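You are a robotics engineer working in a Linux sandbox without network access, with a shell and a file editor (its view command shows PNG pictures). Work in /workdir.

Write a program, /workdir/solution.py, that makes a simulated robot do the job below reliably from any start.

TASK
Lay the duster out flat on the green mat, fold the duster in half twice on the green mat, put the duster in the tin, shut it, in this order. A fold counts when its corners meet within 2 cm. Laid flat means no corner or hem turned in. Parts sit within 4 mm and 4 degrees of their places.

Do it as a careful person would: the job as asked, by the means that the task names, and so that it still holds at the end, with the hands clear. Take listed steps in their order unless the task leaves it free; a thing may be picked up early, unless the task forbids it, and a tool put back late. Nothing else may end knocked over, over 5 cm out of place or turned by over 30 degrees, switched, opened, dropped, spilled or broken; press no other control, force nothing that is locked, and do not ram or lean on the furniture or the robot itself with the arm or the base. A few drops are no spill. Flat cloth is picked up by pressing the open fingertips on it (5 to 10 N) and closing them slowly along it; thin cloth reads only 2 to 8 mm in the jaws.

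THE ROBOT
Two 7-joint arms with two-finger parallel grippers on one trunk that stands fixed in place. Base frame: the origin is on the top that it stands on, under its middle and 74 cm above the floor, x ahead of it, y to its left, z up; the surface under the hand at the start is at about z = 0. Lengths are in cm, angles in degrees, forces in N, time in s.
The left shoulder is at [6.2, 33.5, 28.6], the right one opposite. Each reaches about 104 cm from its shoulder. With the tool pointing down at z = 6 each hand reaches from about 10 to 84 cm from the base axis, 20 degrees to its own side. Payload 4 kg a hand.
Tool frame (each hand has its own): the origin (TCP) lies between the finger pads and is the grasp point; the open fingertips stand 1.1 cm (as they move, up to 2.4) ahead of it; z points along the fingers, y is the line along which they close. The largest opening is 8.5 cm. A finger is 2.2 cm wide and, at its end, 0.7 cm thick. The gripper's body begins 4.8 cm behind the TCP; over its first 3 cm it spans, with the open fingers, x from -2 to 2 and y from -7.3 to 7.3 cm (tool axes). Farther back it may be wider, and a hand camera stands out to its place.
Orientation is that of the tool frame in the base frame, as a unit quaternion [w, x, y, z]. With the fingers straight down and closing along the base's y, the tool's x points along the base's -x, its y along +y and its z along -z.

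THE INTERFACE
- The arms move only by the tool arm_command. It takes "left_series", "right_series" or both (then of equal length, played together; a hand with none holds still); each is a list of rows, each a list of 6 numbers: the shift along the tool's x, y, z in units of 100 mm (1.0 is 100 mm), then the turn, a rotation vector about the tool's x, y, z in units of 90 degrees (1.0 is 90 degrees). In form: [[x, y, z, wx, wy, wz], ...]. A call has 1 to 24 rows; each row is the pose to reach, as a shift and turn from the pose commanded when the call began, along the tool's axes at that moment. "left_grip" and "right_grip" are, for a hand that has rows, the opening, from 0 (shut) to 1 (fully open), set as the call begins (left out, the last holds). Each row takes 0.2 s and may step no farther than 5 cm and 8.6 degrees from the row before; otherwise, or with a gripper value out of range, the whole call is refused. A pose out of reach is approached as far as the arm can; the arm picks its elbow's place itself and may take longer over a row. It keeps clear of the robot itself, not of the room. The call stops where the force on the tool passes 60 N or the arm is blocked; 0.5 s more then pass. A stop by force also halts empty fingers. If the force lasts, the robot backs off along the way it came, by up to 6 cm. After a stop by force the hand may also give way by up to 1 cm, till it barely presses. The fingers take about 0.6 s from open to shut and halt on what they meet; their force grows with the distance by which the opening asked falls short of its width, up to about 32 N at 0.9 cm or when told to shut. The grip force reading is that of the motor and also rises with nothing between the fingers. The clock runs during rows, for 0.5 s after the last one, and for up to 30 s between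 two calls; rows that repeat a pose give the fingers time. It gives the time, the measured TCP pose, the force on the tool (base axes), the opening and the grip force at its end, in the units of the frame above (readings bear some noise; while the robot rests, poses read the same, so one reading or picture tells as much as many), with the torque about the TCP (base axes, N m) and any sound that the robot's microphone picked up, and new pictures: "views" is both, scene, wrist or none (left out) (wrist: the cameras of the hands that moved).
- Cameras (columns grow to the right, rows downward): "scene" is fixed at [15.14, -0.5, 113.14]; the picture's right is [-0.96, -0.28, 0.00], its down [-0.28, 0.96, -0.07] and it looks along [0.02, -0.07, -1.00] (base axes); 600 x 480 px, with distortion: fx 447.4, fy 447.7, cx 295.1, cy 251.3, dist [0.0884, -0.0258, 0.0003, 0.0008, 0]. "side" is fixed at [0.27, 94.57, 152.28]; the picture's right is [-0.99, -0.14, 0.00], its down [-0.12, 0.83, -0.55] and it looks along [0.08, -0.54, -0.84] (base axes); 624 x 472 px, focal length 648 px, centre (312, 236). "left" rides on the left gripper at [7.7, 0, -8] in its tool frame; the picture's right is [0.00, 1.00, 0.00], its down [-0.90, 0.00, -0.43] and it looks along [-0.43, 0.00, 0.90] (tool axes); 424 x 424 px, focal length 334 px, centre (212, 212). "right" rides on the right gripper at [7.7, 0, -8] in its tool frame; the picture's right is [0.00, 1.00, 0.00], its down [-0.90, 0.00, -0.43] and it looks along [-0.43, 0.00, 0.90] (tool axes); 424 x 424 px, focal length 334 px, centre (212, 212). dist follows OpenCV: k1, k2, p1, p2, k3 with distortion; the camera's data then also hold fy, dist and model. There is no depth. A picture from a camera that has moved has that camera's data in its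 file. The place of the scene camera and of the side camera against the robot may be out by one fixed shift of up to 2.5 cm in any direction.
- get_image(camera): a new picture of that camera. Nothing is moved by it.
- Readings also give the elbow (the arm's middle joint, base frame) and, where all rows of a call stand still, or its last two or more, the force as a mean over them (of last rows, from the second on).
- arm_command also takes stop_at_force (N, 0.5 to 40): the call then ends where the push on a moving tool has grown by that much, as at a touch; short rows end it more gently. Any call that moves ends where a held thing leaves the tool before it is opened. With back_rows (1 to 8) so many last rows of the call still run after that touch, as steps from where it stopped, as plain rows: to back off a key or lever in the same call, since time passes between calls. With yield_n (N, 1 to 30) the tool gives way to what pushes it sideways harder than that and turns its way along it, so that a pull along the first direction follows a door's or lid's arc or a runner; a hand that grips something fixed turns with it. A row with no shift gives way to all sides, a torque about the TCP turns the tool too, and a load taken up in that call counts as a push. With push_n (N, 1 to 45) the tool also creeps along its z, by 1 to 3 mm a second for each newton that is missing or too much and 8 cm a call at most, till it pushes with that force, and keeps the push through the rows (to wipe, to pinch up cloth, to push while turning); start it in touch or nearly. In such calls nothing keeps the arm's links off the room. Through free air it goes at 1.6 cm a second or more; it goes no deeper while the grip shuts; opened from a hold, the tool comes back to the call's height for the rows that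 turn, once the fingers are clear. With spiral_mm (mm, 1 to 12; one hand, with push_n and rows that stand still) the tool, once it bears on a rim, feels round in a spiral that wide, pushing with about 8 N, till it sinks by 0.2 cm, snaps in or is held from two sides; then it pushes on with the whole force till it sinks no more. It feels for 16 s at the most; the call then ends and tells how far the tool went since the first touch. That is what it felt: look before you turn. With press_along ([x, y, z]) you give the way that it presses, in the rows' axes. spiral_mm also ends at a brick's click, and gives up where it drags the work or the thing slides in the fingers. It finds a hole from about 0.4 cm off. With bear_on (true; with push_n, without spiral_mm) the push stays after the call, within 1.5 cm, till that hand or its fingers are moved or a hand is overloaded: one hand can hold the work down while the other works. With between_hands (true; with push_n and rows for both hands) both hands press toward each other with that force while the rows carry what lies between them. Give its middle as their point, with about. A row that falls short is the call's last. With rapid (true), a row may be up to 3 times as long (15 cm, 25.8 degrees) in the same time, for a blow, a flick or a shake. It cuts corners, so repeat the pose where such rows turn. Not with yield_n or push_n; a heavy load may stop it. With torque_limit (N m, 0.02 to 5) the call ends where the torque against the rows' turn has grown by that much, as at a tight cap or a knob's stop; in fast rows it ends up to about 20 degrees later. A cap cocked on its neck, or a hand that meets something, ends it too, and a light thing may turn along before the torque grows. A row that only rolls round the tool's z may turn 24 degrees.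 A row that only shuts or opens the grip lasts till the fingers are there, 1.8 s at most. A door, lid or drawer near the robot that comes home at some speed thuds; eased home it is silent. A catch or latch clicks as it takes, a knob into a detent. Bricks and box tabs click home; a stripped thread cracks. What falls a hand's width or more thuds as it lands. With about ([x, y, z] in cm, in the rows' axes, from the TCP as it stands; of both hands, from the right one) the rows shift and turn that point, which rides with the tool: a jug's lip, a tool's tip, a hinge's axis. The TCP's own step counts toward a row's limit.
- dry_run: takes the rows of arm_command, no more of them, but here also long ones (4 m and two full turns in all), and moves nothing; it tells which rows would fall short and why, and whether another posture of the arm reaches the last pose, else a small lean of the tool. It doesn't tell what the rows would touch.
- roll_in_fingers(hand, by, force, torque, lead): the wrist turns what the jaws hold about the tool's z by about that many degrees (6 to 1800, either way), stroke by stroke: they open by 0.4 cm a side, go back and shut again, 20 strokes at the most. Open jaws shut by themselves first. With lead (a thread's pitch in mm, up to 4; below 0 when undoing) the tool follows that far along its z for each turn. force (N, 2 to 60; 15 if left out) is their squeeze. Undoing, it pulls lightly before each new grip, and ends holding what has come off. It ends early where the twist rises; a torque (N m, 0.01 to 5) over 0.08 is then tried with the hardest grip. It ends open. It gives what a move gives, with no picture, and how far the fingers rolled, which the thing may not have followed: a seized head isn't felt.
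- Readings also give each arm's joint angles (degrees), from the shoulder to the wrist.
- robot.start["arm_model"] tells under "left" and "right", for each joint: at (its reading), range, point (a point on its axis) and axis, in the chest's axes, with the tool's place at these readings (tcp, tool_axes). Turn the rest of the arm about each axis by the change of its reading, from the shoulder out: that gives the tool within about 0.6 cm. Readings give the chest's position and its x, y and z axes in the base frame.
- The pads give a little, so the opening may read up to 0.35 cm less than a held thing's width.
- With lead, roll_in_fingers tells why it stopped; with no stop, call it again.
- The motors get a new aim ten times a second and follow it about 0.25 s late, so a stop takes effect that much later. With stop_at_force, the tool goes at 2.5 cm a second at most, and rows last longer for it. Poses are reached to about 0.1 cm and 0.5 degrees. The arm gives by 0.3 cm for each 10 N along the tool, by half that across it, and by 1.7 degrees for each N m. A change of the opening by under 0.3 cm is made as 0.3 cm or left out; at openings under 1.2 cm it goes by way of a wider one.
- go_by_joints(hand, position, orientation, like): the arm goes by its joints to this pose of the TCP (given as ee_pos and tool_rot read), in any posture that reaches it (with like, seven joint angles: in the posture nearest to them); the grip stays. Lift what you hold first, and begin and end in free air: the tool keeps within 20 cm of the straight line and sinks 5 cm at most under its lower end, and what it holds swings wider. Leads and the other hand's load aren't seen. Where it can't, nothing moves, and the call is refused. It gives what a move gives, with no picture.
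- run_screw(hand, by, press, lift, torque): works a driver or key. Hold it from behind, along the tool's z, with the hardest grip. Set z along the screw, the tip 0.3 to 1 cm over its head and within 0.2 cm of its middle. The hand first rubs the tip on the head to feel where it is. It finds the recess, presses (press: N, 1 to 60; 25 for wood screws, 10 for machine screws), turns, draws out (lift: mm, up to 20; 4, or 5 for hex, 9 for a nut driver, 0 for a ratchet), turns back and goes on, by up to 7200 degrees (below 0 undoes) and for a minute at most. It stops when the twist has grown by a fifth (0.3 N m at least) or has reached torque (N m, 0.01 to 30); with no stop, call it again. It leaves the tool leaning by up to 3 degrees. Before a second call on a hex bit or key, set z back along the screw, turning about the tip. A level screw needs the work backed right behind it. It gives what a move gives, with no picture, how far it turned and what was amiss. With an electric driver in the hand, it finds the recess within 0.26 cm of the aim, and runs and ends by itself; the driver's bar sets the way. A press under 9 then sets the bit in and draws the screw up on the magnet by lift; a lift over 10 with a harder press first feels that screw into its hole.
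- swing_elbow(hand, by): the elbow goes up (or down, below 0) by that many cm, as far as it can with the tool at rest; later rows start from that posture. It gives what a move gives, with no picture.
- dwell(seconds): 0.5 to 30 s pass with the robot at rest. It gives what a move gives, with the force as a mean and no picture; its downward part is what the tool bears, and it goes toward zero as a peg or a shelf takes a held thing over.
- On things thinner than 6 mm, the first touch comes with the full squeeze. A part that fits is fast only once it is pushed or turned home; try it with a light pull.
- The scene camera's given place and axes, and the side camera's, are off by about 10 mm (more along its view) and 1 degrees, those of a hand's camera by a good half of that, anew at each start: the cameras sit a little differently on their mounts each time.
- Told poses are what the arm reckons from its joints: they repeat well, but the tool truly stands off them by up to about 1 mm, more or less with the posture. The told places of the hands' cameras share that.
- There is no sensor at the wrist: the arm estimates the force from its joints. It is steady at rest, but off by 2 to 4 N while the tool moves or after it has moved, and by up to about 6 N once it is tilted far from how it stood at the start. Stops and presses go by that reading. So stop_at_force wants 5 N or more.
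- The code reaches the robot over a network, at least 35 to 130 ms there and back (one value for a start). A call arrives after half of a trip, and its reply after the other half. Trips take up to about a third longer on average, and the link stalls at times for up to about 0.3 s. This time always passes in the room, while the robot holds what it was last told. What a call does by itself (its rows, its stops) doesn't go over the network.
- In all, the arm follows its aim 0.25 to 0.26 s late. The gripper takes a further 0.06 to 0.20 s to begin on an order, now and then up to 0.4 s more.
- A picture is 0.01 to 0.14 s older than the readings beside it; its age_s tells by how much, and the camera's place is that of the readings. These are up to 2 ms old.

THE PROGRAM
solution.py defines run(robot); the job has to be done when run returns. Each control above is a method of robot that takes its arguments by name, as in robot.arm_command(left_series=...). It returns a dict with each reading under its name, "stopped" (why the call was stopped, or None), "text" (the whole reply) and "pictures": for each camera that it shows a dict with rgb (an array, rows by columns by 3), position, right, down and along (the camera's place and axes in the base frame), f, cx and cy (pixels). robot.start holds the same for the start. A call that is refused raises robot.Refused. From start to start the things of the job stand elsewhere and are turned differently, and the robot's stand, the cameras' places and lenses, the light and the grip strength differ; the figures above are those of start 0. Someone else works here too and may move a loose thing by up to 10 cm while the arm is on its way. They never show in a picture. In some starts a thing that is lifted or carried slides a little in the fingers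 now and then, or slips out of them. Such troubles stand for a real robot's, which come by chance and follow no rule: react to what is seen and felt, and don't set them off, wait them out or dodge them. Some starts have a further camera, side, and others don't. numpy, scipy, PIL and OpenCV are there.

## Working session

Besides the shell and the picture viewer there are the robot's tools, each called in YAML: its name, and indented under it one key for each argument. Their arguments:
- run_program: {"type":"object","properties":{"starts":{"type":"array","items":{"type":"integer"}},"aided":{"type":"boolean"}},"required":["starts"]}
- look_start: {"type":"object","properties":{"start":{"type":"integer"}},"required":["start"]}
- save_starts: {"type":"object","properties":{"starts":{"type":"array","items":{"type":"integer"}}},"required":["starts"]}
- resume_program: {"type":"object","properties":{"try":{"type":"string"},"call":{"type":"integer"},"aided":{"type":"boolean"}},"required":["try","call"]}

Start 0 reads:
time: 0.0
left_ee_pos: [45.65, 5.38, 27.42]
left_tool_rot: [0.0, 0.0, 1.0, 0.0]
left_wrist_force: [0.0, 0.0, 0.0]
left_wrist_torque: [0.0, 0.0, 0.0]
left_grip_width: 8.52
left_finger_force: 0.1
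left_joint angles: [22.4, 26.8, -19.5, 79.4, 9.0, 75.3, 137.8]
left_elbow: [23.59, 26.41, 66.2]
right_ee_pos: [43.13, -33.04, 31.95]
right_tool_rot: [0.0, 0.0, 1.0, 0.0]
right_wrist_force: [0.0, 0.0, 0.0]
right_wrist_torque: [0.0, 0.0, 0.0]
right_grip_width: 8.52
right_finger_force: 0.0
right_joint angles: [-127.8, -44.1, -73.7, 93.0, -42.6, 99.1, -128.2]
right_elbow: [23.49, -8.9, 58.4]
chest position: [0.01, 0.01, 28.58]
chest axes: [[1.0, -0.0002, 0.0], [0.0002, 1.0, 0.0], [0.0, 0.0, 1.0]]
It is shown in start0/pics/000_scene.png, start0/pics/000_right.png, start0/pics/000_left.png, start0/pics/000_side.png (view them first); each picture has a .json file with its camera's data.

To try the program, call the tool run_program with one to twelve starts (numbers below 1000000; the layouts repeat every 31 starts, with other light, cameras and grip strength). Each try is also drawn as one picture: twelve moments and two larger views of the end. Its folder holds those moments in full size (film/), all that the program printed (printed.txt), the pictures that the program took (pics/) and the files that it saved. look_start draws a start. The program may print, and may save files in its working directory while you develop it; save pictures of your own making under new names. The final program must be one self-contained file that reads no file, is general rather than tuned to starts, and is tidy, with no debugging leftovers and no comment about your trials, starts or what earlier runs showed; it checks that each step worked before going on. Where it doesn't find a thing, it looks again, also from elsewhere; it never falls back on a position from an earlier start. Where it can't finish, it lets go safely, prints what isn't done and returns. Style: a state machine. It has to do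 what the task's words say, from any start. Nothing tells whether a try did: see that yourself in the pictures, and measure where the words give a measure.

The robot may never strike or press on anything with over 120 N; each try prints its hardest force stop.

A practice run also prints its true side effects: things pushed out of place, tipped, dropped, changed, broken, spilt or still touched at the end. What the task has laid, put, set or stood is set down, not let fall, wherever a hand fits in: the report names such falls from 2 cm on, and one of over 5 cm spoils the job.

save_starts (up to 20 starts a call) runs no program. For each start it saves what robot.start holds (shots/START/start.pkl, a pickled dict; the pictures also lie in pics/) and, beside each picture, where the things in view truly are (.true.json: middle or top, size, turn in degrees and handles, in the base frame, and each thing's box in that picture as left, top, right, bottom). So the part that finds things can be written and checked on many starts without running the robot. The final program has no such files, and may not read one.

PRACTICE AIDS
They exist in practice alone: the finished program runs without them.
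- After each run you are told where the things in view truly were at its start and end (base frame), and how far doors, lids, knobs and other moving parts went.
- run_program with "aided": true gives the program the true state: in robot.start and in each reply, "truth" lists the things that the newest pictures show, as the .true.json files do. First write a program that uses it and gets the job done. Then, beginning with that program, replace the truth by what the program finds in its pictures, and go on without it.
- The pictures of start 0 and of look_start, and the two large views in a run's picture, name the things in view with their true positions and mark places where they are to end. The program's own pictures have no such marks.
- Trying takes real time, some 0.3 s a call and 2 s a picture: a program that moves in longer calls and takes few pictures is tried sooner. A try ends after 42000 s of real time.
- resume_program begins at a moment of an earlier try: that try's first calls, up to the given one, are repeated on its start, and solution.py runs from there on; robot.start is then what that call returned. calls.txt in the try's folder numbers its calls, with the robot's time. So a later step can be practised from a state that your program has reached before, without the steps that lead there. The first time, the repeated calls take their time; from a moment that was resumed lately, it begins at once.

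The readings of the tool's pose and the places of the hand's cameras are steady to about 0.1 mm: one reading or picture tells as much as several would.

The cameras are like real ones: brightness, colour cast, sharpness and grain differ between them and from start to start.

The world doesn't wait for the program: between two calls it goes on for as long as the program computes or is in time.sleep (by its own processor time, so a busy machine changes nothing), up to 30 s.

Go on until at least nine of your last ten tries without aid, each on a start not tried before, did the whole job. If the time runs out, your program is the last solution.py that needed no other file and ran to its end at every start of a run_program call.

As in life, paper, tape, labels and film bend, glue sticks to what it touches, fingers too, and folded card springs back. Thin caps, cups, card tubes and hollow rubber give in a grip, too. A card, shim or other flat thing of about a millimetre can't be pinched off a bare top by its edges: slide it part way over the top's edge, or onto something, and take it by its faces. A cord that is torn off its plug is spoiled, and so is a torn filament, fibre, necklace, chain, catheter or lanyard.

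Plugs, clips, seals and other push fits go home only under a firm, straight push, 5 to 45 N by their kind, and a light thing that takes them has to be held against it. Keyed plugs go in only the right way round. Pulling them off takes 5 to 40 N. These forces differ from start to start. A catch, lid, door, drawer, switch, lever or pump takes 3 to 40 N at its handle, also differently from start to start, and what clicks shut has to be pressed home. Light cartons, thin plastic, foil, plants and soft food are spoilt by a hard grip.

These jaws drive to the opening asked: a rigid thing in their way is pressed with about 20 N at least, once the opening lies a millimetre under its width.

```bash
cd /workdir; ls -laR . | head -60; for f in start0/pics/*.json; do echo $f; cat $f; echo; done; nproc; free -g; python3 -V; pip list 2>/dev/null
```

```text
.:
total 16
drwxr-xr-x  4 agent agent 4096 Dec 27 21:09 .
drwxr-xr-x 22 root  root  4096 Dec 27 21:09 ..
drwxr-xr-x  2 agent agent 4096 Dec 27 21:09 pics
drwxr-xr-x  3 agent agent 4096 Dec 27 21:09 start0

./pics:
total 8
drwxr-xr-x 2 agent agent 4096 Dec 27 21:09 .
drwxr-xr-x 4 agent agent 4096 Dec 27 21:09 ..

./start0:
total 12
drwxr-xr-x 3 agent agent 4096 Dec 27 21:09 .
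drwxr-xr-x 4 agent agent 4096 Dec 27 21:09 ..
drwxr-xr-x 2 agent agent 4096 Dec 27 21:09 pics

./start0/pics:
total 1160
drwxr-xr-x 2 agent agent   4096 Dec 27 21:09 .
drwxr-xr-x 3 agent agent   4096 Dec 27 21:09 ..
-rw-r--r-- 1 agent agent    192 Jan  1  1970 000_left.json
-rw-r--r-- 1 agent agent 182489 Jan  1  1970 000_left.png
-rw-r--r-- 1 agent agent    194 Jan  1  1970 000_right.json
-rw-r--r-- 1 agent agent 245271 Jan  1  1970 000_right.png
-rw-r--r-- 1 agent agent    274 Jan  1  1970 000_scene.json
-rw-r--r-- 1 agent agent 377788 Jan  1  1970 000_scene.png
-rw-r--r-- 1 agent agent    193 Jan  1  1970 000_side.json
-rw-r--r-- 1 agent agent 349977 Jan  1  1970 000_side.png
start0/pics/000_left.json
{"position": [37.99, 5.38, 35.4], "right": [-0.0005, 1.0, -0.0005], "down": [0.9026, 0.0006, 0.4306], "along": [0.4306, -0.0001, -0.9026], "f": 333.7, "cx": 212.0, "cy": 212.0, "age_s": 0.049}
start0/pics/000_right.json
{"position": [35.39, -33.07, 39.96], "right": [-0.0017, 1.0, -0.0001], "down": [0.9022, 0.0015, 0.4314], "along": [0.4314, 0.0006, -0.9022], "f": 333.7, "cx": 212.0, "cy": 212.0, "age_s": 0.021}
start0/pics/000_scene.json
{"position": [15.14, -0.5, 113.14], "right": [-0.9602, -0.2793, 0.0], "down": [-0.2785, 0.9576, -0.0742], "along": [0.0207, -0.0712, -0.9972], "f": 447.4, "cx": 295.1, "cy": 251.3, "fy": 447.7, "dist": [0.0884, -0.0258, 0.0003, 0.0008, 0], "model": "radial", "age_s": 0.059}
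start0/pics/000_side.json
{"position": [0.27, 94.57, 152.28], "right": [-0.99, -0.1411, 0.0], "down": [-0.118, 0.8282, -0.5478], "along": [0.0773, -0.5424, -0.8366], "f": 648.4, "cx": 312.0, "cy": 236.0, "age_s": 0.092}
2
               total        used        free      shared  buff/cache   available
Mem:               3           0           3           0           0           3
Swap:              0           0           0
Python 3.13.15
```

View /workdir/start0/pics/000_scene.png

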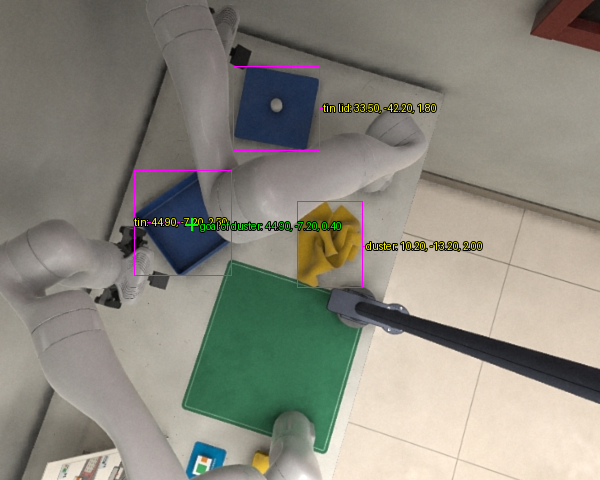

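View /workdir/start0/pics/000_side.png

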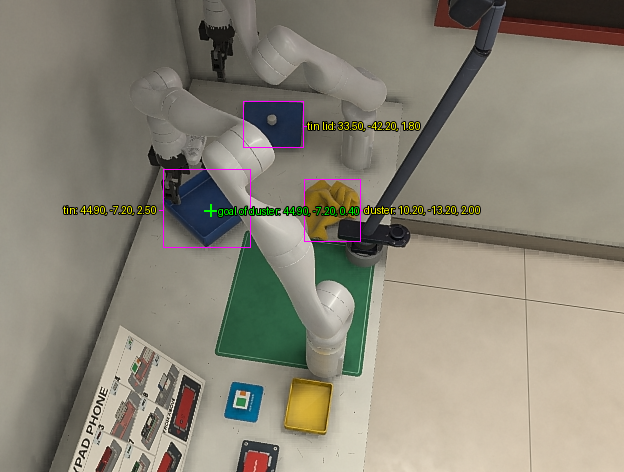

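View /workdir/start0/pics/000_left.png

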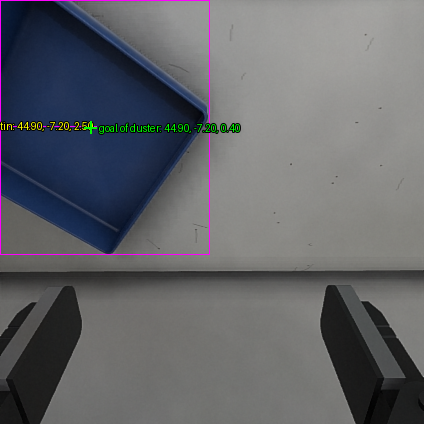

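View /workdir/start0/pics/000_right.png

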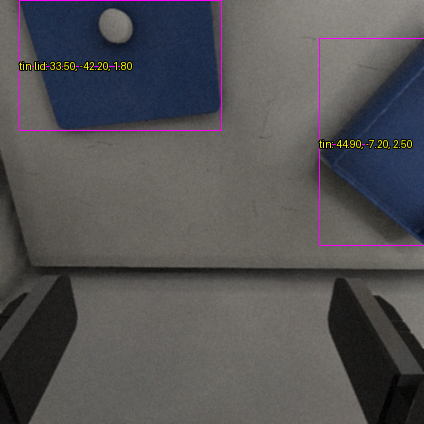

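save_starts:
  starts: [0,1,2,3,4,5,6,7,8,9,10,11,12,13,14,15,16,17,18,19]

```text
shots/0: start.pkl, pics/000_scene.true.json, pics/000_right.true.json, pics/000_left.true.json, pics/000_side.true.json
shots/1: start.pkl, pics/000_scene.true.json, pics/000_right.true.json, pics/000_left.true.json, pics/000_side.true.json
shots/2: start.pkl, pics/000_scene.true.json, pics/000_right.true.json, pics/000_left.true.json, pics/000_side.true.json
shots/3: start.pkl, pics/000_scene.true.json, pics/000_right.true.json, pics/000_left.true.json, pics/000_side.true.json
shots/4: start.pkl, pics/000_scene.true.json, pics/000_right.true.json, pics/000_left.true.json, pics/000_side.true.json
shots/5: start.pkl, pics/000_scene.true.json, pics/000_right.true.json, pics/000_left.true.json, pics/000_side.true.json
shots/6: start.pkl, pics/000_scene.true.json, pics/000_right.true.json, pics/000_left.true.json, pics/000_side.true.json
shots/7: start.pkl, pics/000_scene.true.json, pics/000_right.true.json, pics/000_left.true.json, pics/000_side.true.json
shots/8: start.pkl, pics/000_scene.true.json, pics/000_right.true.json, pics/000_left.true.json, pics/000_side.true.json
shots/9: start.pkl, pics/000_scene.true.json, pics/000_right.true.json, pics/000_left.true.json, pics/000_side.true.json
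shots/10: start.pkl, pics/000_scene.true.json, pics/000_right.true.json, pics/000_left.true.json, pics/000_side.true.json
shots/11: start.pkl, pics/000_scene.true.json, pics/000_right.true.json, pics/000_left.true.json, pics/000_side.true.json
shots/12: start.pkl, pics/000_scene.true.json, pics/000_right.true.json, pics/000_left.true.json, pics/000_side.true.json
shots/13: start.pkl, pics/000_scene.true.json, pics/000_right.true.json, pics/000_left.true.json, pics/000_side.true.json
shots/14: start.pkl, pics/000_scene.true.json, pics/000_right.true.json, pics/000_left.true.json, pics/000_side.true.json
shots/15: start.pkl, pics/000_scene.true.json, pics/000_right.true.json, pics/000_left.true.json, pics/000_side.true.json
shots/16: start.pkl, pics/000_scene.true.json, pics/000_right.true.json, pics/000_left.true.json, pics/000_side.true.json
shots/17: start.pkl, pics/000_scene.true.json, pics/000_right.true.json, pics/000_left.true.json, pics/000_side.true.json
shots/18: start.pkl, pics/000_scene.true.json, pics/000_right.true.json, pics/000_left.true.json, pics/000_side.true.json
shots/19: start.pkl, pics/000_scene.true.json, pics/000_right.true.json, pics/000_left.true.json, pics/000_side.true.json
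```

```bash
cd /workdir; ls shots/0 shots/0/pics; cat shots/0/pics/000_scene.true.json; echo; python3 -c "
import pickle,pprint
d=pickle.load(open('shots/0/start.pkl','rb'))
for k,v in d.items():
    if k=='pictures':
        for c,p in v.items(): print(c,{a:(b if a!='rgb' else b.shape) for a,b in p.items()})
    else: print(k, ':', v)
"
python3 -c "
import numpy, scipy, cv2, PIL; print(numpy.__version__, scipy.__version__, cv2.__version__, PIL.__version__)
import pkgutil; print([m.name for m in pkgutil.iter_modules() if 'site-packages' in str(m.module_finder)])"; which gcc g++ cc clang
```

```text
shots/0:
pics
start.pkl

shots/0/pics:
000_left.json
000_left.png
000_left.true.json
000_right.json
000_right.png
000_right.true.json
000_scene.json
000_scene.png
000_scene.true.json
000_side.json
000_side.png
000_side.true.json
{"time_s": 0.0, "things": [{"name": "duster", "centre": [10.2, -13.2, 2.0], "corners": [[19.0, -15.4, 0.4], [11.3, -1.5, 0.4], [2.8, -16.3, 0.1], [14.7, -23.5, 0.1]], "top_z": 5.4, "own_corners": [[6.0, -10.5, 0.1], [10.5, -23.5, 0.1], [14.7, -23.5, 0.1], [12.4, -1.9, 0.3]], "lies_open": 0.33, "box": [297, 201, 362, 287]}, {"name": "green mat", "top": [15.0, 17.0, 0.2], "size": [37.6, 36.6], "yaw": -90.0}, {"name": "tin", "top": [44.9, -7.2, 0.4], "size": [17.6, 17.6], "yaw": 54.0}, {"name": "tin", "centre": [44.9, -7.2, 2.5], "size": [18.6, 18.6, 5.0], "yaw": 54.0, "tilt": 0, "foot_top_z": [0.0, 5.0], "box": [134, 170, 231, 275]}, {"name": "tin lid", "centre": [33.5, -42.2, 1.8], "size": [18.8, 18.8, 3.5], "yaw": 7.0, "tilt": 0, "foot_top_z": [0.0, 3.5], "box": [233, 66, 319, 150]}]}
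stopped : None
text : time: 0.0
left_ee_pos: [45.65, 5.38, 27.42]
left_tool_rot: [0.0, 0.0, 1.0, 0.0]
left_wrist_force: [0.0, 0.0, 0.0]
left_wrist_torque: [0.0, 0.0, 0.0]
left_grip_width: 8.52
left_finger_force: 0.1
left_joint angles: [22.4, 26.8, -19.5, 79.4, 9.0, 75.3, 137.8]
left_elbow: [23.59, 26.41, 66.2]
right_ee_pos: [43.13, -33.04, 31.95]
right_tool_rot: [0.0, 0.0, 1.0, 0.0]
right_wrist_force: [0.0, 0.0, 0.0]
right_wrist_torque: [0.0, 0.0, 0.0]
right_grip_width: 8.52
right_finger_force: 0.0
right_joint angles: [-127.8, -44.1, -73.7, 93.0, -42.6, 99.1, -128.2]
right_elbow: [23.49, -8.9, 58.4]
chest position: [0.01, 0.01, 28.58]
chest axes: [[1.0, -0.0002, 0.0], [0.0002, 1.0, 0.0], [0.0, 0.0, 1.0]]
time : 0.0
left_ee_pos : [45.65, 5.38, 27.42]
left_tool_rot : [0.0, 0.0, 1.0, 0.0]
left_wrist_force : [0.0, 0.0, 0.0]
left_wrist_torque : [0.0, 0.0, 0.0]
left_grip_width : 8.52
left_finger_force : 0.1
left_joint angles : [22.4, 26.8, -19.5, 79.4, 9.0, 75.3, 137.8]
left_elbow : [23.59, 26.41, 66.2]
right_ee_pos : [43.13, -33.04, 31.95]
right_tool_rot : [0.0, 0.0, 1.0, 0.0]
right_wrist_force : [0.0, 0.0, 0.0]
right_wrist_torque : [0.0, 0.0, 0.0]
right_grip_width : 8.52
right_finger_force : 0.0
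right_joint angles : [-127.8, -44.1, -73.7, 93.0, -42.6, 99.1, -128.2]
right_elbow : [23.49, -8.9, 58.4]
chest position : [0.01, 0.01, 28.58]
chest axes : [[1.0, -0.0002, 0.0], [0.0002, 1.0, 0.0], [0.0, 0.0, 1.0]]
scene {'position': array([ 15.14,  -0.5 , 113.14]), 'right': array([-0.9602, -0.2793,  0.    ]), 'down': array([-0.2785,  0.9576, -0.0742]), 'along': array([ 0.0207, -0.0712, -0.9972]), 'f': 447.4, 'cx': 295.1, 'cy': 251.3, 'fy': 447.7, 'dist': array([ 0.0884, -0.0258,  0.0003,  0.0008,  0.    ]), 'model': 'radial', 'age_s': 0.059, 'rgb': (480, 600, 3)}
right {'position': array([ 35.39, -33.07,  39.96]), 'right': array([-1.7e-03,  1.0e+00, -1.0e-04]), 'down': array([0.9022, 0.0015, 0.4314]), 'along': array([ 4.314e-01,  6.000e-04, -9.022e-01]), 'f': 333.7, 'cx': 212.0, 'cy': 212.0, 'age_s': 0.021, 'rgb': (424, 424, 3)}
left {'position': array([37.99,  5.38, 35.4 ]), 'right': array([-5.e-04,  1.e+00, -5.e-04]), 'down': array([9.026e-01, 6.000e-04, 4.306e-01]), 'along': array([ 4.306e-01, -1.000e-04, -9.026e-01]), 'f': 333.7, 'cx': 212.0, 'cy': 212.0, 'age_s': 0.049, 'rgb': (424, 424, 3)}
side {'position': array([  0.27,  94.57, 152.28]), 'right': array([-0.99  , -0.1411,  0.    ]), 'down': array([-0.118 ,  0.8282, -0.5478]), 'along': array([ 0.0773, -0.5424, -0.8366]), 'f': 648.4, 'cx': 312.0, 'cy': 236.0, 'age_s': 0.092, 'rgb': (472, 624, 3)}
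arm_model : {'left': {'at': [22.4, 26.79, -19.55, 79.42, 8.95, 75.3, 137.76], 'range': [[-175.0, 175.0], [-126.0, 126.0], [-175.0, 175.0], [2.0, 145.0], [-175.0, 175.0], [-117.0, 117.0], [-175.0, 175.0]], 'point': [[6.0, 33.0, -12.83], [6.2, 33.5, 0.0], [15.21, 30.47, 18.78], [23.58, 26.38, 37.66], [38.09, 12.33, 32.47], [45.66, 5.43, 29.78], [45.65, 5.41, 13.04]], 'axis': [[0.0, 0.0, -1.0], [0.381, 0.9246, 0.0], [0.4167, -0.1717, 0.8927], [0.6352, 0.7575, -0.1508], [0.7158, -0.6507, -0.2536], [0.6726, 0.74, -0.0003], [0.0, -0.0004, -1.0]], 'slides': [False, False, False, False, False, False, False], 'tcp': [45.65, 5.4, -1.17], 'tool_axes': [[-1.0, 0.0005, 0.0], [0.0005, 1.0, -0.0004], [0.0, -0.0004, -1.0]]}, 'right': {'at': [-127.84, -44.12, -73.67, 92.99, -42.62, 99.07, -128.19], 'range': [[-175.0, 175.0], [-126.0, 126.0], [-175.0, 175.0], [2.0, 145.0], [-175.0, 175.0], [-117.0, 117.0], [-175.0, 175.0]], 'point': [[6.0, -33.0, -12.83], [5.58, -32.67, 0.0], [14.06, -20.71, 15.11], [23.45, -8.91, 29.78], [36.6, -24.84, 32.65], [43.08, -33.05, 34.33], [43.11, -33.04, 17.58]], 'axis': [[0.0, 0.0, 1.0], [0.7897, -0.6135, 0.0], [-0.4271, -0.5498, -0.7179], [0.6447, 0.3715, -0.6681], [-0.6109, 0.7758, -0.1581], [0.7856, 0.6188, 0.0006], [-0.0008, 0.0, 1.0]], 'slides': [False, False, False, False, False, False, False], 'tcp': [43.12, -33.04, 3.38], 'tool_axes': [[-1.0, -0.0007, -0.0008], [-0.0007, 1.0, 0.0], [0.0008, 0.0, -1.0]]}}
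2.3.5 1.16.1 4.12.0 12.3.0
['OpenGL', 'PIL', 'absl', 'etils', 'fsspec', 'glfw', 'importlib_resources', 'mujoco', 'numpy', 'scipy', 'typing_extensions', 'zipp']which: no gcc in (/usr/local/sbin:/usr/local/bin:/usr/sbin:/usr/bin:/sbin:/bin)
which: no g++ in (/usr/local/sbin:/usr/local/bin:/usr/sbin:/usr/bin:/sbin:/bin)
which: no cc in (/usr/local/sbin:/usr/local/bin:/usr/sbin:/usr/bin:/sbin:/bin)
which: no clang in (/usr/local/sbin:/usr/local/bin:/usr/sbin:/usr/bin:/sbin:/bin)
```

save_starts:
  starts: [20,21,22,23,24,25,26,27,28,29,30,31,32,33,34,35,36,37,38,39]

```text
shots/20: start.pkl, pics/000_scene.true.json, pics/000_right.true.json, pics/000_left.true.json, pics/000_side.true.json
shots/21: start.pkl, pics/000_scene.true.json, pics/000_right.true.json, pics/000_left.true.json, pics/000_side.true.json
shots/22: start.pkl, pics/000_scene.true.json, pics/000_right.true.json, pics/000_left.true.json, pics/000_side.true.json
shots/23: start.pkl, pics/000_scene.true.json, pics/000_right.true.json, pics/000_left.true.json, pics/000_side.true.json
shots/24: start.pkl, pics/000_scene.true.json, pics/000_right.true.json, pics/000_left.true.json, pics/000_side.true.json
shots/25: start.pkl, pics/000_scene.true.json, pics/000_right.true.json, pics/000_left.true.json, pics/000_side.true.json
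shots/26: start.pkl, pics/000_scene.true.json, pics/000_right.true.json, pics/000_left.true.json, pics/000_side.true.json
shots/27: start.pkl, pics/000_scene.true.json, pics/000_right.true.json, pics/000_left.true.json, pics/000_side.true.json
shots/28: start.pkl, pics/000_scene.true.json, pics/000_right.true.json, pics/000_left.true.json, pics/000_side.true.json
shots/29: start.pkl, pics/000_scene.true.json, pics/000_right.true.json, pics/000_left.true.json, pics/000_side.true.json
shots/30: start.pkl, pics/000_scene.true.json, pics/000_right.true.json, pics/000_left.true.json, pics/000_side.true.json
shots/31: start.pkl, pics/000_scene.true.json, pics/000_right.true.json, pics/000_left.true.json, pics/000_side.true.json
shots/32: start.pkl, pics/000_scene.true.json, pics/000_right.true.json, pics/000_left.true.json, pics/000_side.true.json
shots/33: start.pkl, pics/000_scene.true.json, pics/000_right.true.json, pics/000_left.true.json, pics/000_side.true.json
shots/34: start.pkl, pics/000_scene.true.json, pics/000_right.true.json, pics/000_left.true.json, pics/000_side.true.json
shots/35: start.pkl, pics/000_scene.true.json, pics/000_right.true.json, pics/000_left.true.json, pics/000_side.true.json
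shots/36: start.pkl, pics/000_scene.true.json, pics/000_right.true.json, pics/000_left.true.json, pics/000_side.true.json
shots/37: start.pkl, pics/000_scene.true.json, pics/000_right.true.json, pics/000_left.true.json, pics/000_side.true.json
shots/38: start.pkl, pics/000_scene.true.json, pics/000_right.true.json, pics/000_left.true.json, pics/000_side.true.json
shots/39: start.pkl, pics/000_scene.true.json, pics/000_right.true.json, pics/000_left.true.json, pics/000_side.true.json
```

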